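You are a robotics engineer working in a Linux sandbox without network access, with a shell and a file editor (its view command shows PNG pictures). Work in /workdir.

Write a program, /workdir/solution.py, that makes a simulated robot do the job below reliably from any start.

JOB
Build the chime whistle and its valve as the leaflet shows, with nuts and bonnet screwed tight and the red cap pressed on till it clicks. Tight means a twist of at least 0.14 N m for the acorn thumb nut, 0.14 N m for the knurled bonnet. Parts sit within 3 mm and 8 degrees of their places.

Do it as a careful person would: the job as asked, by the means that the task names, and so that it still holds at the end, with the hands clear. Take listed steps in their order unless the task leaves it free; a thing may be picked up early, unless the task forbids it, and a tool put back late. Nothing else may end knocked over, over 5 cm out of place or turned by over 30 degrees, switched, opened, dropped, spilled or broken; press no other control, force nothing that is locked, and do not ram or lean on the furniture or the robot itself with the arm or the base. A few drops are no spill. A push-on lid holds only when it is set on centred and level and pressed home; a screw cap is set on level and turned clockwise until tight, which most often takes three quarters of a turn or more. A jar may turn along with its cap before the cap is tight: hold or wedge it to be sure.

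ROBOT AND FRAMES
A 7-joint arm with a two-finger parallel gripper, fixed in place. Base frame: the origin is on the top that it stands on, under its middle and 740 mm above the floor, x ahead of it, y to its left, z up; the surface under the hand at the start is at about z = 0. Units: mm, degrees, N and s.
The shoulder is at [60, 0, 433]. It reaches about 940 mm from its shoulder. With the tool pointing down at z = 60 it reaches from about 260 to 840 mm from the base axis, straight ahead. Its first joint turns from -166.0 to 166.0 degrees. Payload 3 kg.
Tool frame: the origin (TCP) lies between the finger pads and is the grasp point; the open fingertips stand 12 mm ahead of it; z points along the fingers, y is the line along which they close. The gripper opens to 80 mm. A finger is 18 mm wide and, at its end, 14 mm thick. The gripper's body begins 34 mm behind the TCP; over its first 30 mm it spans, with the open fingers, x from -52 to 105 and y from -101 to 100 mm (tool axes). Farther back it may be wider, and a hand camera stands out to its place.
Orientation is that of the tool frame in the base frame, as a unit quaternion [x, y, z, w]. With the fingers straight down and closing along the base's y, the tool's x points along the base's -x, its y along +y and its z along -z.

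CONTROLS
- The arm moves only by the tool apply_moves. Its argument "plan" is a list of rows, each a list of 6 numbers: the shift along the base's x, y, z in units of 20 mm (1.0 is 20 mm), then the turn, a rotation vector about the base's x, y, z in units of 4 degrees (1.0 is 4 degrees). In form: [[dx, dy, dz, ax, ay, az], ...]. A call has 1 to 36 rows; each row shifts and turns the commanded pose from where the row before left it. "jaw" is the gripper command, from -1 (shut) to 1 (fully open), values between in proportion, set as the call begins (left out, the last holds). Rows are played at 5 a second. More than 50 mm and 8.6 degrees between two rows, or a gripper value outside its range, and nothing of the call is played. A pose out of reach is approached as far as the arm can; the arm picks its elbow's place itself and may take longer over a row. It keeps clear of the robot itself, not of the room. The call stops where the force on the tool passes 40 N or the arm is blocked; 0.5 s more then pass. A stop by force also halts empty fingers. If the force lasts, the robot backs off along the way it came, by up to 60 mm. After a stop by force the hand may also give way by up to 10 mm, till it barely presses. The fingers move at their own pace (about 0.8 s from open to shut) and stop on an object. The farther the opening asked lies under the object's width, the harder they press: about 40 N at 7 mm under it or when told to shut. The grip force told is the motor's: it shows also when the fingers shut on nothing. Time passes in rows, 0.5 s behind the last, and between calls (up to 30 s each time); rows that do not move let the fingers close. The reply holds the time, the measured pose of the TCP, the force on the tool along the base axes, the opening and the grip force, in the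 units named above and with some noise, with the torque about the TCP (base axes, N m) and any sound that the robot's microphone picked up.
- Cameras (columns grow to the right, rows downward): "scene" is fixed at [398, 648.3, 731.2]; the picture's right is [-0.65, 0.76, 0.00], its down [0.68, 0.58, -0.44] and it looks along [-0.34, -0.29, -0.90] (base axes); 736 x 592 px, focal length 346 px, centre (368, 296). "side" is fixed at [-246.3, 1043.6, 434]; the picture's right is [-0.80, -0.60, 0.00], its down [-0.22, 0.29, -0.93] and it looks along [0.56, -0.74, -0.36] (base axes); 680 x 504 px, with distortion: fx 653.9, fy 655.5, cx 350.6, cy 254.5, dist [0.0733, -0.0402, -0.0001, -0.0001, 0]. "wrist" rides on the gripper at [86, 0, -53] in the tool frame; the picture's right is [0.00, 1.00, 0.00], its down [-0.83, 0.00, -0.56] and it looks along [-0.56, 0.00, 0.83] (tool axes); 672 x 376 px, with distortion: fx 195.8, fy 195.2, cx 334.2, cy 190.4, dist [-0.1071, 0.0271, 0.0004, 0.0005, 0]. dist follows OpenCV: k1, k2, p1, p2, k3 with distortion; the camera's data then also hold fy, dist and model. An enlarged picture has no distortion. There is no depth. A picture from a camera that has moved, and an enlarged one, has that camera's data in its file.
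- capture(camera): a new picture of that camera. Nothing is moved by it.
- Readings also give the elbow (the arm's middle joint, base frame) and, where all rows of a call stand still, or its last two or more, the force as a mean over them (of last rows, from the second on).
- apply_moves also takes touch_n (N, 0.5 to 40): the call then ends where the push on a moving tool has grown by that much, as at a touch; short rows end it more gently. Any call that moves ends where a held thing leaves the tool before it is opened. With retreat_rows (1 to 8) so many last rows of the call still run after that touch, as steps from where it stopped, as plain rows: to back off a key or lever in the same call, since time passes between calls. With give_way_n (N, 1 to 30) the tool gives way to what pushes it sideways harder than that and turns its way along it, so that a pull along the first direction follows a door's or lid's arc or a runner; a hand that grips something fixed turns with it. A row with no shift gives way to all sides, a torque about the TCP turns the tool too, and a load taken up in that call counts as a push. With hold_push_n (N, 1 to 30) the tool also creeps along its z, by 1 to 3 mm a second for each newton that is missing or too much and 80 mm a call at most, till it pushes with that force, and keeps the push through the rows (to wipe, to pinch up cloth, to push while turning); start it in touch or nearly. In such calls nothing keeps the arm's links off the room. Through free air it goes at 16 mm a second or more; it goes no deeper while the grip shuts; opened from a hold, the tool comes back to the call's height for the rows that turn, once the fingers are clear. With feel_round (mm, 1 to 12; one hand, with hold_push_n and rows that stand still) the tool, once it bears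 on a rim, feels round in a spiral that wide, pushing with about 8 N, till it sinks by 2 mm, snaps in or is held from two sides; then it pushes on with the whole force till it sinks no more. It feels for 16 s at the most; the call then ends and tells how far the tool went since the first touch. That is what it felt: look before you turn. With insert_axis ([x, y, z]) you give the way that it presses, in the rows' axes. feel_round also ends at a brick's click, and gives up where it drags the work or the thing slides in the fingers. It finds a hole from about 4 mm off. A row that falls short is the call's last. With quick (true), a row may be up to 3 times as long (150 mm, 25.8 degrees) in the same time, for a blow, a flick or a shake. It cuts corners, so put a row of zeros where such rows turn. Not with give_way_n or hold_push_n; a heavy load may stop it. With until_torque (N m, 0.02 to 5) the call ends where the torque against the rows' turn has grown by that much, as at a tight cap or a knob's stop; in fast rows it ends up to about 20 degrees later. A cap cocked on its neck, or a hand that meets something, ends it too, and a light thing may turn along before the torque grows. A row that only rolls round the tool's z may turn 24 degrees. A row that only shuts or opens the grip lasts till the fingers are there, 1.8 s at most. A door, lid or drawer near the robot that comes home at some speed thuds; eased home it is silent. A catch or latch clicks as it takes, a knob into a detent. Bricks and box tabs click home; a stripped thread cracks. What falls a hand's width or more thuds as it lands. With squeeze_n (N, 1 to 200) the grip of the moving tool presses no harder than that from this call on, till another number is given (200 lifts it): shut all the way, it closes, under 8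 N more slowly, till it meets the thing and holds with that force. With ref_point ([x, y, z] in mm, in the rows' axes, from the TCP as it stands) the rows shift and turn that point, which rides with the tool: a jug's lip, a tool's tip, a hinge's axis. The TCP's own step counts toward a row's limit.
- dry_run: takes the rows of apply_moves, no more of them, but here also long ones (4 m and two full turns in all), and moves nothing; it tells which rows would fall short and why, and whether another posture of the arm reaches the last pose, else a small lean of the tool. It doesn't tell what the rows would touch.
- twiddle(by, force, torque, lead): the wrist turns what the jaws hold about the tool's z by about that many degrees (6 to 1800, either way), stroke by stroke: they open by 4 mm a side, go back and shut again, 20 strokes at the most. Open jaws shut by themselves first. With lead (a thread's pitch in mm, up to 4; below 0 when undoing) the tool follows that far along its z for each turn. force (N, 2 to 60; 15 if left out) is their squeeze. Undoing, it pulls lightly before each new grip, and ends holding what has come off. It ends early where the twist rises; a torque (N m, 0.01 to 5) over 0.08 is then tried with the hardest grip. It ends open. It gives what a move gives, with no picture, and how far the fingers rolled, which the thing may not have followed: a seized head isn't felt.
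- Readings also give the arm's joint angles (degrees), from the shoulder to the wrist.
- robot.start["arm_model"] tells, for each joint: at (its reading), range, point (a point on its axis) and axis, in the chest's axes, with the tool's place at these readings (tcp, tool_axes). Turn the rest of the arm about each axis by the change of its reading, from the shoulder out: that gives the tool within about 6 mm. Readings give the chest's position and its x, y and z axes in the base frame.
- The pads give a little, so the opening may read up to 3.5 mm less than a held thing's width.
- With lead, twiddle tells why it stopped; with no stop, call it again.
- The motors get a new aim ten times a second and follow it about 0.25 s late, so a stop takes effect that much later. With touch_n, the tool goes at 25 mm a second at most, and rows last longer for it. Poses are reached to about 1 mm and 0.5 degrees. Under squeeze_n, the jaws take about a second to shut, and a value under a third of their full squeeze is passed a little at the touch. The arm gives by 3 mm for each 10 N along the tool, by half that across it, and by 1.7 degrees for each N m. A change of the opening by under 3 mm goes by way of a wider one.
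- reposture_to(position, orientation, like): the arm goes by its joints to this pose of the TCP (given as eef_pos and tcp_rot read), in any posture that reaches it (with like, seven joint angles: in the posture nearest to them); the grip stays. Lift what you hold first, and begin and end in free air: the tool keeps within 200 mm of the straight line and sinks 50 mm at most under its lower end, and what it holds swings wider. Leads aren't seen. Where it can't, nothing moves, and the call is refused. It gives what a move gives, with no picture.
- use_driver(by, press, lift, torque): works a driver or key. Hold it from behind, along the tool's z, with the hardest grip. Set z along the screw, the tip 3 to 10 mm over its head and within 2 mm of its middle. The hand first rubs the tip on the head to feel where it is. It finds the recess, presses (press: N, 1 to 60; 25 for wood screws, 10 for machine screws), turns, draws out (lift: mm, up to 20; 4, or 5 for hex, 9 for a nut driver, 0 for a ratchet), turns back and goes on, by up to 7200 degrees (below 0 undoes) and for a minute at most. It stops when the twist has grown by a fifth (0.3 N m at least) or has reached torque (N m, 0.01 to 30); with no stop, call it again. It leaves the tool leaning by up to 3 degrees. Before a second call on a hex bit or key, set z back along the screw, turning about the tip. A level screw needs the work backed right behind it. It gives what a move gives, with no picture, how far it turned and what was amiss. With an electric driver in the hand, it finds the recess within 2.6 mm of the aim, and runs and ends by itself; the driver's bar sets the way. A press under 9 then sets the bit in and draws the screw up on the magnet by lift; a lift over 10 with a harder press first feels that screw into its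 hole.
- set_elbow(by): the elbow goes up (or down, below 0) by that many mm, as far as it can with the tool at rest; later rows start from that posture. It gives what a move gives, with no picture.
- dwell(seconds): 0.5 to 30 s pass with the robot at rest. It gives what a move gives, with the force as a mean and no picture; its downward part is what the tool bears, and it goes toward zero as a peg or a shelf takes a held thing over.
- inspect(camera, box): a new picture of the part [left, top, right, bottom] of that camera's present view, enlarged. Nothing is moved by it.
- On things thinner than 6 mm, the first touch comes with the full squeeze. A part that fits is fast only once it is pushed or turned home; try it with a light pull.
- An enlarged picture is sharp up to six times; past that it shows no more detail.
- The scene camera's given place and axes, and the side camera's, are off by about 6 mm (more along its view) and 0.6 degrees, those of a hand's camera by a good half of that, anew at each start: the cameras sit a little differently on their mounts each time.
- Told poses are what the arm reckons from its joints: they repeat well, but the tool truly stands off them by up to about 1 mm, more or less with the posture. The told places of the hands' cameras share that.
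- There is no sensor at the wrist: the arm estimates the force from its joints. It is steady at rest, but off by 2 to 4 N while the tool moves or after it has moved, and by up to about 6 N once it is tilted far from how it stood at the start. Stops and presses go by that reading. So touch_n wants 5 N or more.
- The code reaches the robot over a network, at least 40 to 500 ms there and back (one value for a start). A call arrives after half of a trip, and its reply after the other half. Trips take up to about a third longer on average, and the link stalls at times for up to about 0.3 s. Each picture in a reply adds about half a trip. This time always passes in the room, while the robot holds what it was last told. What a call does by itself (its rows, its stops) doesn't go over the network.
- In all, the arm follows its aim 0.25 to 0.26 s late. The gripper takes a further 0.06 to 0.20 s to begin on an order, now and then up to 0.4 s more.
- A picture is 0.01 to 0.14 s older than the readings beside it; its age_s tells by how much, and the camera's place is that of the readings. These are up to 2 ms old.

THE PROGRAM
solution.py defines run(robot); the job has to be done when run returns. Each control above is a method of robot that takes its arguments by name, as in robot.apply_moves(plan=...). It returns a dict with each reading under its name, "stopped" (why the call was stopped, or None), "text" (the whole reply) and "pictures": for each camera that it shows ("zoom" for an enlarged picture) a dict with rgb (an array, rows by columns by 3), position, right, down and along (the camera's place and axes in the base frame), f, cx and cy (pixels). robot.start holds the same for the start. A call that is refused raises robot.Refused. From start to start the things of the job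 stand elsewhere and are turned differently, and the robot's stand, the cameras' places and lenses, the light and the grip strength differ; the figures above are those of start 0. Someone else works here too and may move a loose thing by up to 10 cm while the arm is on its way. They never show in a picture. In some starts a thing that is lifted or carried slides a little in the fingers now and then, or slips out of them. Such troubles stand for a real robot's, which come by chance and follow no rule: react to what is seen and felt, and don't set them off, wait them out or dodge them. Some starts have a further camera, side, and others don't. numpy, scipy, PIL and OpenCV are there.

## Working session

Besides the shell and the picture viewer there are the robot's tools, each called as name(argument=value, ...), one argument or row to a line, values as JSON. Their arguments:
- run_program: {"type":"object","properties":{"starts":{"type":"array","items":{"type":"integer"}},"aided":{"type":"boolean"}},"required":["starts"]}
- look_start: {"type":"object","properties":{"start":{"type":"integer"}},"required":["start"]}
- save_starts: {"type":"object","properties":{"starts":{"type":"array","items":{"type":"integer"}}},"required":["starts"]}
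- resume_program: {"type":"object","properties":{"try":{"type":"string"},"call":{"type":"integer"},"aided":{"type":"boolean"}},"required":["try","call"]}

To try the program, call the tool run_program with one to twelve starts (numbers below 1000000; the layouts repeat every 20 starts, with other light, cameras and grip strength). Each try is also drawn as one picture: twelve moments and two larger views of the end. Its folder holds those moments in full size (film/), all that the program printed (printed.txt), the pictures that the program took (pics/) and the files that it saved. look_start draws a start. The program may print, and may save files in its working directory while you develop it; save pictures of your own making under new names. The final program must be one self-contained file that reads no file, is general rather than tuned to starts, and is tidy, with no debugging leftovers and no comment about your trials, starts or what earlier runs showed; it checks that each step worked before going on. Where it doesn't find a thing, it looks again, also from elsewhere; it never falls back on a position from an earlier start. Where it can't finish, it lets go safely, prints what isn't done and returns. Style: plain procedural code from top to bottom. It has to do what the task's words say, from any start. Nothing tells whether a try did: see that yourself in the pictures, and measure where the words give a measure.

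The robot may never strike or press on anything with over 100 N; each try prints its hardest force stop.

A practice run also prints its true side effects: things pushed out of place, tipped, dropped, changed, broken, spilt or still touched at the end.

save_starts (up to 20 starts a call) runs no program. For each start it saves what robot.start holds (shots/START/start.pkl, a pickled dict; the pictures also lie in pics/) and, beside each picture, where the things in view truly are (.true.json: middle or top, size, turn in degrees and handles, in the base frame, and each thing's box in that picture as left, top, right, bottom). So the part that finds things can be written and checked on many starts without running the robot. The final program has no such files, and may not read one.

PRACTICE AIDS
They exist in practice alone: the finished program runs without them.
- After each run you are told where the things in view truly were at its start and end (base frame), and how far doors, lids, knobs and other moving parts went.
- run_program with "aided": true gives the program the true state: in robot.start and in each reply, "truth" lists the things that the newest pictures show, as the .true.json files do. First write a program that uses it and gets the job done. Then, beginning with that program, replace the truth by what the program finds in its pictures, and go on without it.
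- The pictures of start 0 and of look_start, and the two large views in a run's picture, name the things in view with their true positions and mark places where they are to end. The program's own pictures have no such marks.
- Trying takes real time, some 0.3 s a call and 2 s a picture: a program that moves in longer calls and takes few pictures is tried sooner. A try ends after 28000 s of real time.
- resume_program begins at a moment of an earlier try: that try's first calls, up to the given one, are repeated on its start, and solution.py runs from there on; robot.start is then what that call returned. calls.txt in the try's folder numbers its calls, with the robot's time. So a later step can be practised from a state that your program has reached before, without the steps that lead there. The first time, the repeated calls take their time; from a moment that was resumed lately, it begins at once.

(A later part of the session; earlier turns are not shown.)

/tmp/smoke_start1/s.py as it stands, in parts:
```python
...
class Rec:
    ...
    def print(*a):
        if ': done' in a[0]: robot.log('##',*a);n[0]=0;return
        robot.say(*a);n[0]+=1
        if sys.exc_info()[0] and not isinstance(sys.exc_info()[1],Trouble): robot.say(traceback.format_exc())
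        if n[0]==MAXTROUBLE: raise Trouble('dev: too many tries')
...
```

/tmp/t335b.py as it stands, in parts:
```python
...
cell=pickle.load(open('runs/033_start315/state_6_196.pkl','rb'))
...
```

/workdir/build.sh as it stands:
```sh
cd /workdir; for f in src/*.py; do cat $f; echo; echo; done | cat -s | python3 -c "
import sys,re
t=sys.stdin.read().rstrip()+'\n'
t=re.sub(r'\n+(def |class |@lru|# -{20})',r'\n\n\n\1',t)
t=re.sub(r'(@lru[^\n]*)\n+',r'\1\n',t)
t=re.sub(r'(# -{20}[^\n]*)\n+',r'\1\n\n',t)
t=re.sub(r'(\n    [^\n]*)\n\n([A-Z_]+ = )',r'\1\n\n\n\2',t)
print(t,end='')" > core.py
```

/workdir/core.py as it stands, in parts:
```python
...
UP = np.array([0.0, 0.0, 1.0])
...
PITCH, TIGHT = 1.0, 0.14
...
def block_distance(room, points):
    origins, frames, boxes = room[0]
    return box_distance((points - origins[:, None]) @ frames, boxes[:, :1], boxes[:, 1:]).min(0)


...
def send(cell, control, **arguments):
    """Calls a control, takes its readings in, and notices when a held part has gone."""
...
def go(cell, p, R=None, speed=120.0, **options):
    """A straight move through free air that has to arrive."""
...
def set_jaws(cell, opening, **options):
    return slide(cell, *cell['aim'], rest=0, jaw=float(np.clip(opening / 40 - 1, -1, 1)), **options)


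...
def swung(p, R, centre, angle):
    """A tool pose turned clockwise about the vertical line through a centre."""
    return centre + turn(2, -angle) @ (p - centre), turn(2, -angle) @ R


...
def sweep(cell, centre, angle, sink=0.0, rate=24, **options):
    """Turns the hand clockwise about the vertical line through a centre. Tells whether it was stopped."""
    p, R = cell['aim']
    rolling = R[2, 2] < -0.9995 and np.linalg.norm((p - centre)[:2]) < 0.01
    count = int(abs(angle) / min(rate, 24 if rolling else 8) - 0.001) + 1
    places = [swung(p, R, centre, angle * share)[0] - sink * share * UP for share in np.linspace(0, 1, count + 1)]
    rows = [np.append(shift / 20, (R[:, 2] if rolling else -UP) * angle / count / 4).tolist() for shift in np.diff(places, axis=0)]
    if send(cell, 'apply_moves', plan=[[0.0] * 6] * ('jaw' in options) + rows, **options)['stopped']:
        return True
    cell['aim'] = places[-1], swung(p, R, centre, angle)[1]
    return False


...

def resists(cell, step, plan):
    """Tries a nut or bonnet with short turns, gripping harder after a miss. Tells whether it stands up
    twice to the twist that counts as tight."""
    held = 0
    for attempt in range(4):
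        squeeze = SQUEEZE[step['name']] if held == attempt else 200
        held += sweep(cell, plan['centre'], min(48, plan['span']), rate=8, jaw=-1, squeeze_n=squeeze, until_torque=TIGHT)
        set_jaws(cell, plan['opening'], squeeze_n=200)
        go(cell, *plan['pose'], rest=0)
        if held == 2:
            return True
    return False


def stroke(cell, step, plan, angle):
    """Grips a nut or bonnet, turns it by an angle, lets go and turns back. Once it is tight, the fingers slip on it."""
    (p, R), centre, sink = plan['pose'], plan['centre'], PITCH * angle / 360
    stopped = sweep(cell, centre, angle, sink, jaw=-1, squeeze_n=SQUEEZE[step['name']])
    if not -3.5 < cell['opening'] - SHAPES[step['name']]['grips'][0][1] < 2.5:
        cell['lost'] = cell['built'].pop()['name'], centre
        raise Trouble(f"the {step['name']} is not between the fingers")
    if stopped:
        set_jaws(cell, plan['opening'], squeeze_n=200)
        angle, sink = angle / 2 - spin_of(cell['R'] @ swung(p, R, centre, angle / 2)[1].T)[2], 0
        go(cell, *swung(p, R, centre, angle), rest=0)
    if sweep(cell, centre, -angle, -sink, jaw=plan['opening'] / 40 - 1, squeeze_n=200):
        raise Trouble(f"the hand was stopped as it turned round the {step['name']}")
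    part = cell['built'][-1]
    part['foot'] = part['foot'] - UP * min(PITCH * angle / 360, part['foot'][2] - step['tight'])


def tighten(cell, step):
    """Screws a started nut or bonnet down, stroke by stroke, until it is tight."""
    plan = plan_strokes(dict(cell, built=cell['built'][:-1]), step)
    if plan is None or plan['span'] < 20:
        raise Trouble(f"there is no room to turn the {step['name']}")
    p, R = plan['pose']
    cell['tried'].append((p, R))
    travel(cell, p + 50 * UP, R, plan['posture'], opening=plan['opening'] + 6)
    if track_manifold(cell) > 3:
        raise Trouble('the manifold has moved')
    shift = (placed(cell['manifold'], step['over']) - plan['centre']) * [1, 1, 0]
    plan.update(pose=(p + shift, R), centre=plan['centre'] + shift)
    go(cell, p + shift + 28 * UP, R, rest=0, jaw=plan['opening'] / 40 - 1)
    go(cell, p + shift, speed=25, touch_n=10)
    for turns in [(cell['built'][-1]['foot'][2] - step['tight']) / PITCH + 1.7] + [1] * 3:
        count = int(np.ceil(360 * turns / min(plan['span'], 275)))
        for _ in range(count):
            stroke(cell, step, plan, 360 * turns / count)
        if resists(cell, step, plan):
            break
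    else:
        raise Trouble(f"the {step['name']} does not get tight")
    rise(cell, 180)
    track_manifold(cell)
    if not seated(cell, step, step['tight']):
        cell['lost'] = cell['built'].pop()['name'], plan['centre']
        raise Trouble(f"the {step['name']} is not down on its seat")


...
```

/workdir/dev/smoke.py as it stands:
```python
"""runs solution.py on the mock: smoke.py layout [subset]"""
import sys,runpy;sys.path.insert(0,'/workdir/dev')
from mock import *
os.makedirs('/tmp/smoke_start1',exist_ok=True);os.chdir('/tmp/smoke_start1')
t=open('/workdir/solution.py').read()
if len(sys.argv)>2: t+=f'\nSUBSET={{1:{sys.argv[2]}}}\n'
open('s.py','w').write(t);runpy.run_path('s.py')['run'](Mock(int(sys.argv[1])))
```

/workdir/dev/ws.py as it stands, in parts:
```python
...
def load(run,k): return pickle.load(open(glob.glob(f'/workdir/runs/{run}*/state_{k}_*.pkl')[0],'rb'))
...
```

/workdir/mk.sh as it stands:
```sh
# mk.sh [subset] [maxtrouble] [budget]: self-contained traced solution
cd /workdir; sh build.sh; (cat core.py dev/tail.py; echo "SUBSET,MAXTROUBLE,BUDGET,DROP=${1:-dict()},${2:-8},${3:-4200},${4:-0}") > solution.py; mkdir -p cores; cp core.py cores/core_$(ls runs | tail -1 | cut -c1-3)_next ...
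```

resume_program(
  try="034_start332",
  call=537,
  aided=true,
)

```text
start 332: the program ran to its end; ended at 997 s after 13 calls; force stops 0; side effects: none; picture: runs/037_start332/film.png
truly, at the start (base frame, mm): whistle manifold middle [424.0, 34.0, 70.0], turned 137.0 degrees; small steam chamber middle [779.0, 256.0, 11.0], turned 126.0 degrees; small whistle spindle middle [615.0, 187.0, 39.0], turned -26.0 degrees; small whistle bell middle [740.0, 341.0, 23.0], turned -130.0 degrees; middle steam chamber middle [617.0, 309.0, 21.0], turned 55.0 degrees; middle whistle spindle middle [653.0, 128.0, 45.0], turned -43.0 degrees; middle whistle bell middle [732.0, 217.0, 39.0], turned 148.0 degrees; large steam chamber middle [846.0, 147.0, 11.0], turned 128.0 degrees; large whistle spindle middle [769.0, 20.0, 42.0], turned 59.0 degrees; large whistle bell middle [431.0, 167.0, 36.0], turned -99.0 degrees; valve spring middle [523.0, -93.0, 15.0], turned 117.0 degrees; valve plunger middle [322.0, -313.0, 32.0], turned -44.0 degrees; acorn thumb nut middle [143.0, -285.0, 23.0], turned -137.0 degrees; acorn thumb nut middle [331.0, -392.0, 13.0], turned -30.0 degrees; acorn thumb nut middle [195.0, -376.0, 13.0], turned 1.0 degrees; knurled bonnet middle [374.0, -184.0, 27.0], turned 13.0 degrees
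truly, at the end (base frame, mm): whistle manifold middle [423.0, 35.0, 70.0], turned 136.0 degrees; small steam chamber middle [490.0, -29.0, 42.0], turned 132.0 degrees; small whistle spindle middle [490.0, -29.0, 72.0], turned -24.0 degrees; small whistle bell middle [490.0, -29.0, 83.0], turned -164.0 degrees; middle steam chamber middle [449.0, 10.0, 42.0], turned 25.0 degrees; middle whistle spindle middle [449.0, 10.0, 79.0], turned -61.0 degrees; middle whistle bell middle [449.0, 9.0, 90.0], turned 125.0 degrees; large steam chamber middle [405.0, 52.0, 42.0], turned -53.0 degrees; large whistle spindle middle [404.0, 52.0, 86.0], turned 50.0 degrees; large whistle bell middle [404.0, 52.0, 97.0], turned -119.0 degrees; valve spring middle [523.0, -93.0, 15.0], turned 117.0 degrees; valve plunger middle [322.0, -313.0, 32.0], turned -44.0 degrees; acorn thumb nut middle [490.0, -29.0, 118.0], turned -88.0 degrees; acorn thumb nut middle [449.0, 10.0, 131.0], turned 145.0 degrees; acorn thumb nut middle [404.0, 53.0, 145.0], turned 75.0 degrees; knurled bonnet middle [374.0, -184.0, 27.0], turned 13.0 degrees
rate 22 0.14 None 22.9 19.4 [1.3, 1.7, 0.1] [0.02, 0.1, -0.31] [405.1, 51.2, 147.8] None
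rate 2 0.14 None 22.6 18.7 [-0.4, 4.3, 0.1] [0.1, -0.03, 0.1] [404.1, 52.6, 148.1] None
tw 0.14 the twist at the wrist rose to the torque asked for 969.0 0.0 30.8 [404.8, 52.4, 148.1] ['stops so far: 2, the hardest at 40 N', 'fingers rolled: 12.0', 'strokes: 2', 'stopped: the twist at the wrist rose to the torque asked for'] None
tw 0.18 None 977.8 0.1 30.8 [403.7, 53.2, 148.0] ['stops so far: 2, the hardest at 40 N', 'fingers rolled: 60.0', 'strokes: 1'] None
tw 0.24 the twist at the wrist rose to the torque asked for 995.5 0.0 30.9 [404.3, 52.6, 147.7] ['stops so far: 2, the hardest at 40 N', 'fingers rolled: 51.0', 'strokes: 2', 'stopped: the twist at the wrist rose to the torque asked for'] None
```

```bash
cd /workdir; cp cores/plain_034.py solution.py
```

```text
(no output)
```

```bash
cd /workdir; cat /tmp/t335b.py; python3 - <<'E'
import re
p='src/80_screw.py';t=open(p).read()
a=t.index('def resists');b=t.index('def stroke(')
t=t[:a]+'''def resists(cell, plan):
    """Tries a nut or bonnet with short turns and the hardest grip. Tells whether it has by now stood up
    twice to the twist that counts as tight."""
    for _ in range(4):
        reason = sweep(cell, plan['centre'], min(48, plan['span']), rate=8, jaw=-1, squeeze_n=200, until_torque=TIGHT)
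        plan['proofs'] += 'torque' in (reason or '')
        set_jaws(cell, plan['opening'])
        go(cell, *plan['pose'], rest=0)
        if plan['proofs'] == 2:
            return True
    return False


'''+t[b:]
t=t.replace('Tells whether it was stopped."""\n    p, R = cell[\'aim\']\n    rolling','Tells why it was stopped, if it was."""\n    p, R = cell[\'aim\']\n    rolling')
t=t.replace('''    if send(cell, 'apply_moves', plan=[[0.0] * 6] * ('jaw' in options) + rows, **options)['stopped']:
        return True
    cell['aim'] = places[-1], swung(p, R, centre, angle)[1]
    return False
''','''    reason = send(cell, 'apply_moves', plan=[[0.0] * 6] * ('jaw' in options) + rows, **options)['stopped']
    if not reason:
        cell['aim'] = places[-1], swung(p, R, centre, angle)[1]
    return reason
''')
t=t.replace("centre=plan['centre'] + shift)","centre=plan['centre'] + shift, proofs=0)").replace('if resists(cell, step, plan):','if resists(cell, plan):')
open(p,'w').write(t)
E
sh build.sh; diff cores/plain_034.py core.py; grep -n "def set_jaws" -A10 core.py
cat > /tmp/g2.py <<'E'
import glob,pickle,re,collections
C=collections.Counter()
for d in sorted(glob.glob('runs/03[13]_*')):
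    try: f=open(d+'/rec.pkl','rb')
    except: continue
    while 1:
        try:c,a,r=pickle.load(f)
        except Exception:break
        if 'until_torque' in a and isinstance(r,dict): C[re.sub(r'\d+','#',str(r['stopped']))]+=1
print(C)
E
timeout 60 python3 /tmp/g2.py
```

```text
from at import *
import time,collections
cell=pickle.load(open('runs/033_start315/state_6_196.pkl','rb'))
cell['loose']=[p for p in cell['loose'] if p['name']!='small bell']
part=resting('small bell',np.array([79,215,0.]),pointing(-100,90),0);part['merit']=.8
cell['loose'].append(part)
room=room_of(cell,part)
t=time.time();G=grasps(part,True);print(len(G),time.time()-t)
rows=[]
for cost,key,hold,R in G:
    p=part['foot']-R@hold['foot'];o=hold['width']+8
    c=hand_clearance(room,p,R,o)
    if c>-6:
        w=way_up(R);c2=min(hand_clearance(room,p+d*w,R,o) for d in (12,30,HOVER));c3=min(hand_clearance(room,p-d*R[:,2],R,o) for d in (12,30,HOVER))
        pf=posture_for(room,p,R,cell['joints'],onward=[p+HOVER*w])
        rows.append((round(c,1),round(c2,1),round(c3,1),key,round(cost,1),np.round(R[:,2],2),pf and round(pf[1],1)))
rows.sort(key=lambda r:-r[0])
for r in rows[:25]: print(r)
print(len(rows))
1595c1595
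<     leans = STANDING_LEANS if tilt < 8 else UPTURNED_LEANS if tilt > 160 else range(-128 if makeshift else -72, 130, 8)
---
>     leans = STANDING_LEANS if tilt < 8 else UPTURNED_LEANS if tilt > 160 else range(-128, 154, 8) if makeshift else range(-72, 130, 8)
2217c2217
<     """Turns the hand clockwise about the vertical line through a centre. Tells whether it was stopped."""
---
>     """Turns the hand clockwise about the vertical line through a centre. Tells why it was stopped, if it was."""
2223,2226c2223,2226
<     if send(cell, 'apply_moves', plan=[[0.0] * 6] * ('jaw' in options) + rows, **options)['stopped']:
<         return True
<     cell['aim'] = places[-1], swung(p, R, centre, angle)[1]
<     return False
---
>     reason = send(cell, 'apply_moves', plan=[[0.0] * 6] * ('jaw' in options) + rows, **options)['stopped']
>     if not reason:
>         cell['aim'] = places[-1], swung(p, R, centre, angle)[1]
>     return reason
2239,2240c2239,2240
< def resists(cell, step, plan):
<     """Tries a nut or bonnet with short turns, gripping harder after a miss. Tells whether it stands up
---
> def resists(cell, plan):
>     """Tries a nut or bonnet with short turns and the hardest grip. Tells whether it has by now stood up
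2242,2246c2242,2245
<     held = 0
<     for attempt in range(4):
<         squeeze = SQUEEZE[step['name']] if held == attempt else 200
<         held += sweep(cell, plan['centre'], min(48, plan['span']), rate=8, jaw=-1, squeeze_n=squeeze, until_torque=TIGHT)
<         set_jaws(cell, plan['opening'], squeeze_n=200)
---
>     for _ in range(4):
>         reason = sweep(cell, plan['centre'], min(48, plan['span']), rate=8, jaw=-1, squeeze_n=200, until_torque=TIGHT)
>         plan['proofs'] += 'torque' in (reason or '')
>         set_jaws(cell, plan['opening'])
2248c2247
<         if held == 2:
---
>         if plan['proofs'] == 2:
2281c2280
<     plan.update(pose=(p + shift, R), centre=plan['centre'] + shift)
---
>     plan.update(pose=(p + shift, R), centre=plan['centre'] + shift, proofs=0)
2288c2287
<         if resists(cell, step, plan):
---
>         if resists(cell, plan):
1180:def set_jaws(cell, opening, **options):
1181-    return slide(cell, *cell['aim'], rest=0, jaw=float(np.clip(opening / 40 - 1, -1, 1)), **options)
1182-
1183-
1184-def carried(cell, p, R):
1185-    return np.zeros((0, 3)) if cell['held'] is None else p + surface(cell['held']) @ R.T
1186-
1187-
1188-def lowest(cell, p, R):
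1189-    """The height of the lowest point of the hand and of what it holds."""
1190-    return np.vstack([p + hand_model(80)[1] @ R.T, carried(cell, p, R)])[:, 2].min()
Counter({'stopped in row #: the torque grew by the amount asked; the commanded pose is now the measured one': 192, 'None': 186})
```

```bash
cd /workdir; (timeout 100 dev/py /tmp/t335b.py | head -8) ; grep -n "^def " src/60_plan.py | head -40
```

```text
2245 0.13532757759094238
(np.float64(1.4), np.float64(3.3), np.float64(8.4), (144, (14, 26), np.float64(-5.5), 8), np.float64(11.6), array([-0.14, -0.8 , -0.59]), np.float64(0.4))
(np.float64(-1.4), np.float64(4.3), np.float64(6.9), (136, (14, 26), 0, 8), np.float64(9.3), array([-0.12, -0.71, -0.69]), np.float64(0.4))
(np.float64(-2.7), np.float64(-2.6), np.float64(1.3), (136, (21, 26), 0, 8), np.float64(8.9), array([-0.12, -0.71, -0.69]), np.float64(0.4))
(np.float64(-2.8), np.float64(-4.0), np.float64(-0.1), (136, (21, 26), 0, 6), np.float64(8.3), array([-0.12, -0.71, -0.69]), np.float64(0.4))
(np.float64(-2.8), np.float64(2.9), np.float64(5.5), (136, (14, 26), 0, 6), np.float64(8.7), array([-0.12, -0.71, -0.69]), np.float64(0.4))
(np.float64(-3.1), np.float64(-4.8), np.float64(-0.6), (144, (30, 26), 0, 8), np.float64(9.4), array([-0.14, -0.8 , -0.59]), np.float64(0.4))
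(np.float64(-3.1), np.float64(3.5), np.float64(4.0), (144, (21, 26), 0, 8), np.float64(9.8), array([-0.14, -0.8 , -0.59]), np.float64(0.4))
7:def crowding(clearance):
11:def hold_of(name, lean, grip, aside, ahead):
17:def lean_of(hold):
21:def fits_hand(hold):
27:def upright_frame(hold, azimuth):
33:def hidden_by_hand(view, hold, points):
39:def viewpoint(cell, room, hold, R, step):
55:def plan_placing(cell, room, hold, step):
92:def tried_before(cell, p, R):
97:def grasps(part, makeshift):
130:def askew(part):
151:def openness(room, spot):
157:def pushes(cell, room, part):
172:def shoves(cell, room, part):
196:def way_up(R):
201:def best_grasp(cell, room, part, step, candidates):
240:def plan_pick(cell, part, step, anyhow=False):
250:def plan_setting_down(cell, tilt, steepest):
275:def swung(p, R, centre, angle):
280:def turning_room(room, p, R, centre, opening, posture, way):
291:def plan_strokes(cell, step):
```

```bash
cd /workdir; sh mk.sh; timeout 200 python3 dev/smoke.py 6 "[0,3,9]" 2>&1 | tail -15; cp cores/plain_034.py solution.py
```

```text
   [seat] small chamber [0.01 0.04] 34.0 0.0 lean 0 turned None
   [seat] small spindle [ 0.07 -0.06] -0.0 0.0 lean 0 turned None
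   [seat] nut on the small bell [-0.17  0.58] -1.8 0.0 lean 0 turned 200.0
[153 226s] end, real 43 cpu 44
```

```bash
cd /workdir; sed -i 's/^STAND = .*/STAND = np.array([(-220, -134, 64), (154, 223, 102)], float)/' src/12_fixtures.py; sh build.sh; (timeout 100 dev/py /tmp/t335b.py | head -6 | sed 's/np.float64//g'); sed -n 201,248p src/60_plan.py; python3 -m pyflakes core.py; awk 'length>150' core.py | wc -l
```

```text
2245 0.14743494987487793
((2.3), (-4.3), (-0.5), (136, (21, 26), (-5.5), 8), (10.2), array([-0.12, -0.71, -0.69]), (0.4))
((2.3), (2.5), (6.4), (136, (14, 26), (-5.5), 8), (10.6), array([-0.12, -0.71, -0.69]), (0.4))
((1.4), (-4.6), (-1.7), (144, (30, 26), (-5.5), 8), (10.8), array([-0.14, -0.8 , -0.59]), (0.4))
((1.4), (2.9), (7.1), (144, (21, 26), (-5.5), 8), (11.2), array([-0.14, -0.8 , -0.59]), (0.4))
((1.4), (9.8), (8.4), (144, (14, 26), (-5.5), 8), (11.6), array([-0.14, -0.8 , -0.59]), (0.4))
def best_grasp(cell, room, part, step, candidates):
    """The best of some grasps that there is room for, or None."""
    best, placings = None, {}
    for base, key, hold, R in candidates:
        if best and base > 0.4 * best['cost'] + 0.6 * best['base'] - 0.2:
            break
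        before = hold.get('open', hold)
        p = part['foot'] - R @ before['foot']
        if placings.get(key, True) is None or not within_reach(p, R):
            continue
        way = way_up(R)
        for spare in (16, 8) if before['width'] <= 64 else (8,):
            opening = before['width'] + spare
            clearance = hand_clearance(room, p, R, opening)
            if not -5 < clearance < 3:
                break
        cost = base + crowding(clearance) + (16 - spare) / 16 + tried_before(cell, p, R)
        if clearance < 0.6 or (best and cost > best['cost']):
            continue
        if min(hand_clearance(room, p + d * way, R, opening) for d in (12, 30, HOVER)) < 0.6:
            continue
        if min(hand_clearance(room, p, R, closing) for closing in np.arange(hold['width'], opening, 20)) < -0.5:
            continue
        high = posture_for(room, p, R, cell['joints'], onward=[p + HOVER * way])
        if not high:
            continue
        ray = np.linspace(middle(part), p + HOVER * way + R @ cell['mount'][0], 16)[2:]
        cost += high[1] + 2 * ramp(min(cdist(ray, room[1]).min(), block_distance(room, ray).min() + 6), 16, 4)
        way_out = not (best and cost > best['cost']) and freed(dict(cell, held=hold, opening=hold['width']), room, p + HOVER * way, R, high[0], 110)
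        if not way_out:
            continue
        cost += 2 * (way_out[0] is None)
        if key not in placings:
            placings[key] = plan_placing(cell, room, hold, step) if step else dict(cost=0)
        if placings[key] and (best is None or cost + placings[key]['cost'] < best['cost']):
            best = dict(cost=cost + placings[key]['cost'], base=base, hold=hold, key=key, p=p, R=R, way=way, opening=opening, posture=high[0])
    return best


def plan_pick(cell, part, step, anyhow=False):
    """The best grasp of a loose part, or None. With a step, the grasp also lets it be put on its seat."""
    rooms = [room_of(cell, part)] + [room_of(cell, part, pegs=False)] * int(ground_under(cell, middle(part)) > 0)
    for kind in [lambda: grasps(part, step is None)] + [lambda: askew(part)] * anyhow:
        for room in rooms:
            if plan := best_grasp(cell, room, part, step, kind()):
                return plan
    return best_grasp(cell, rooms[0], part, None, shoves(cell, rooms[0], part)) if anyhow else None
8
python3.13: No module named pyflakes
```

```bash
cd /workdir; awk 'length>145{print FILENAME":"FNR": "length": "$0}' src/*.py; sed -n 97,104p src/60_plan.py
```

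```text
src/10_shapes.py:56: 158:                       [(0, 8.8, 4), (8.8, 17.5, 7), (17.5, 44, 3)], 'steel', 0.35, 0.8, kind='plunger', grips=[(33, 6), (13, 12.6)], rests=[97], ribbed=-0.3),
src/47_parts.py:168: 154:         face = np.array([(share * shape['radius'] * x, share * shape['radius'] * y, shape['height'] * (side > 0)) for share in shares for x, y in CIRCLE])
src/60_plan.py:166: 147:             if min(leeway(d * way) for d in range(5, length + 10, 5)) < leeway(0) - 0.5 or on_map(cell['table'], spot + (length + 70) * way) < 0.5:
src/60_plan.py:229: 148:         way_out = not (best and cost > best['cost']) and freed(dict(cell, held=hold, opening=hold['width']), room, p + HOVER * way, R, high[0], 110)
src/60_plan.py:255: 163:     spots = np.array([np.append(spot, ground_under(cell, np.append(spot, 0))) for spot in spots[np.abs(np.linalg.norm(spots - SHOULDER[:2], axis=1) - 470) < 170]])
src/60_plan.py:256: 158:     free = np.minimum(cdist(spots[:, :2], room[1][::3, :2]).min(1), block_distance(room, spots + 70 * UP) + 60 * (block_distance(room, spots + 70 * UP) > 58))
src/65_take.py:25: 156:     fits = [fit_resting(flat, part['name'], middle(part) * [1, 1, 0] + shift, turn(2, angle) @ part['axis'], ground, FINE_SPANS) for shift, angle in starts]
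src/65_take.py:64: 152:         fits = [settle(cell, flat, part['name'], part['axis'], middle(part) * [1, 1, 0], spans) for spans in ((3, 2) + FINE_SPANS[:5], FINE_SPANS[1:5])]
src/65_take.py:246: 161:         built = [dict(name=step['name'], axis=UP, foot=step['over'] * [1, 1, 0] + [0, side * upright, step['home']]) for step in STEPS[:due] for side in (-4, 4)]
src/65_take.py:269: 150:     nearby.sort(key=lambda other: other is part or not plan_pick(dict(cell, loose=[rest for rest in cell['loose'] if rest is not other]), part, step))
src/70_fit.py:26: 146:             pose, support = max((refit_manifold(cell, view, start, [10, 8, 6, 4, 3, 2, 1.5, 1, 0.7]) for start in starts), key=lambda fit: fit[1])
src/70_fit.py:76: 150:         reply = slide(cell, first + offset + max(goal, step['entry'] - 7) * UP, speed=25, rest=0, touch_n=step['push']) if last is not first else None
src/70_fit.py:104: 155:             fits = [fit_part([view], dict(part, foot=part['foot'] + up * UP), [0.8, 0.8, 1.5, 1, 1, 0.01], FINE_SPANS, keep=keep) for up in (0, 2.5, -2.5)]
def grasps(part, makeshift):
    """The ways to take hold of a part, the handiest first: cost, key, hold and the tool's orientation.
    Makeshift ones, by its very top, by its foot or from end to end, will do for moving it only."""
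    name, shape, tilt = part['name'], SHAPES[part['name']], angle_between(part['axis'], UP)
    lying = turn(2, heading(part['axis'] if 0.1 < tilt < 179.9 else part['foot'] - SHOULDER)) @ turn(1, tilt)
    leans = STANDING_LEANS if tilt < 8 else UPTURNED_LEANS if tilt > 160 else range(-128, 154, 8) if makeshift else range(-72, 130, 8)
    spare = [shape.get('top_grip', (shape['height'] - 4, shape['grips'][0][1]))] if tilt < 8 else shape.get('low_grips', [])
    grips = shape['grips'] + spare * makeshift
```

```bash
cd /workdir; cp core.py /tmp/core_before.py; python3 - <<'E'
import ast
def wrap(path,start,at,indent):
    L=open(path).read().split('\n')
    i=[k for k,l in enumerate(L) if l.strip().startswith(start) and len(l)>149]
    assert len(i)==1,(path,start,i)
    l=L[i[0]];j=l.index(at)
    col=indent if isinstance(indent,int) else l.index(indent)+len(indent)
    L[i[0]]=l[:j].rstrip()+'\n'+' '*col+l[j:]
    open(path,'w').write('\n'.join(L))
wrap('src/10_shapes.py','[(0, 8.8, 4)',"grips=",22)
wrap('src/47_parts.py','face = ','for share','np.array([')
wrap('src/60_plan.py','spots = np.array([np.append','for spot in','np.array([')
wrap('src/60_plan.py','free = np.minimum','block_distance(room, spots + 70 * UP) + 60','np.minimum(')
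wrap('src/65_take.py','fits = [fit_resting','for shift','fits = [')
wrap('src/65_take.py','fits = [settle','for spans','fits = [')
wrap('src/65_take.py','built = [dict','for step in','built = [')
wrap('src/70_fit.py','fits = [fit_part','for up in','fits = [')
E
sh build.sh; python3 -c "
import ast
print(ast.dump(ast.parse(open('core.py').read()))==ast.dump(ast.parse(open('/tmp/core_before.py').read())))"; cp core.py cores/plain_038.py; cp core.py solution.py; python3 -c "import solution; print('ok')"; grep -n "open(\|pickle\|truth" solution.py | head
```

```text
True
ok
```

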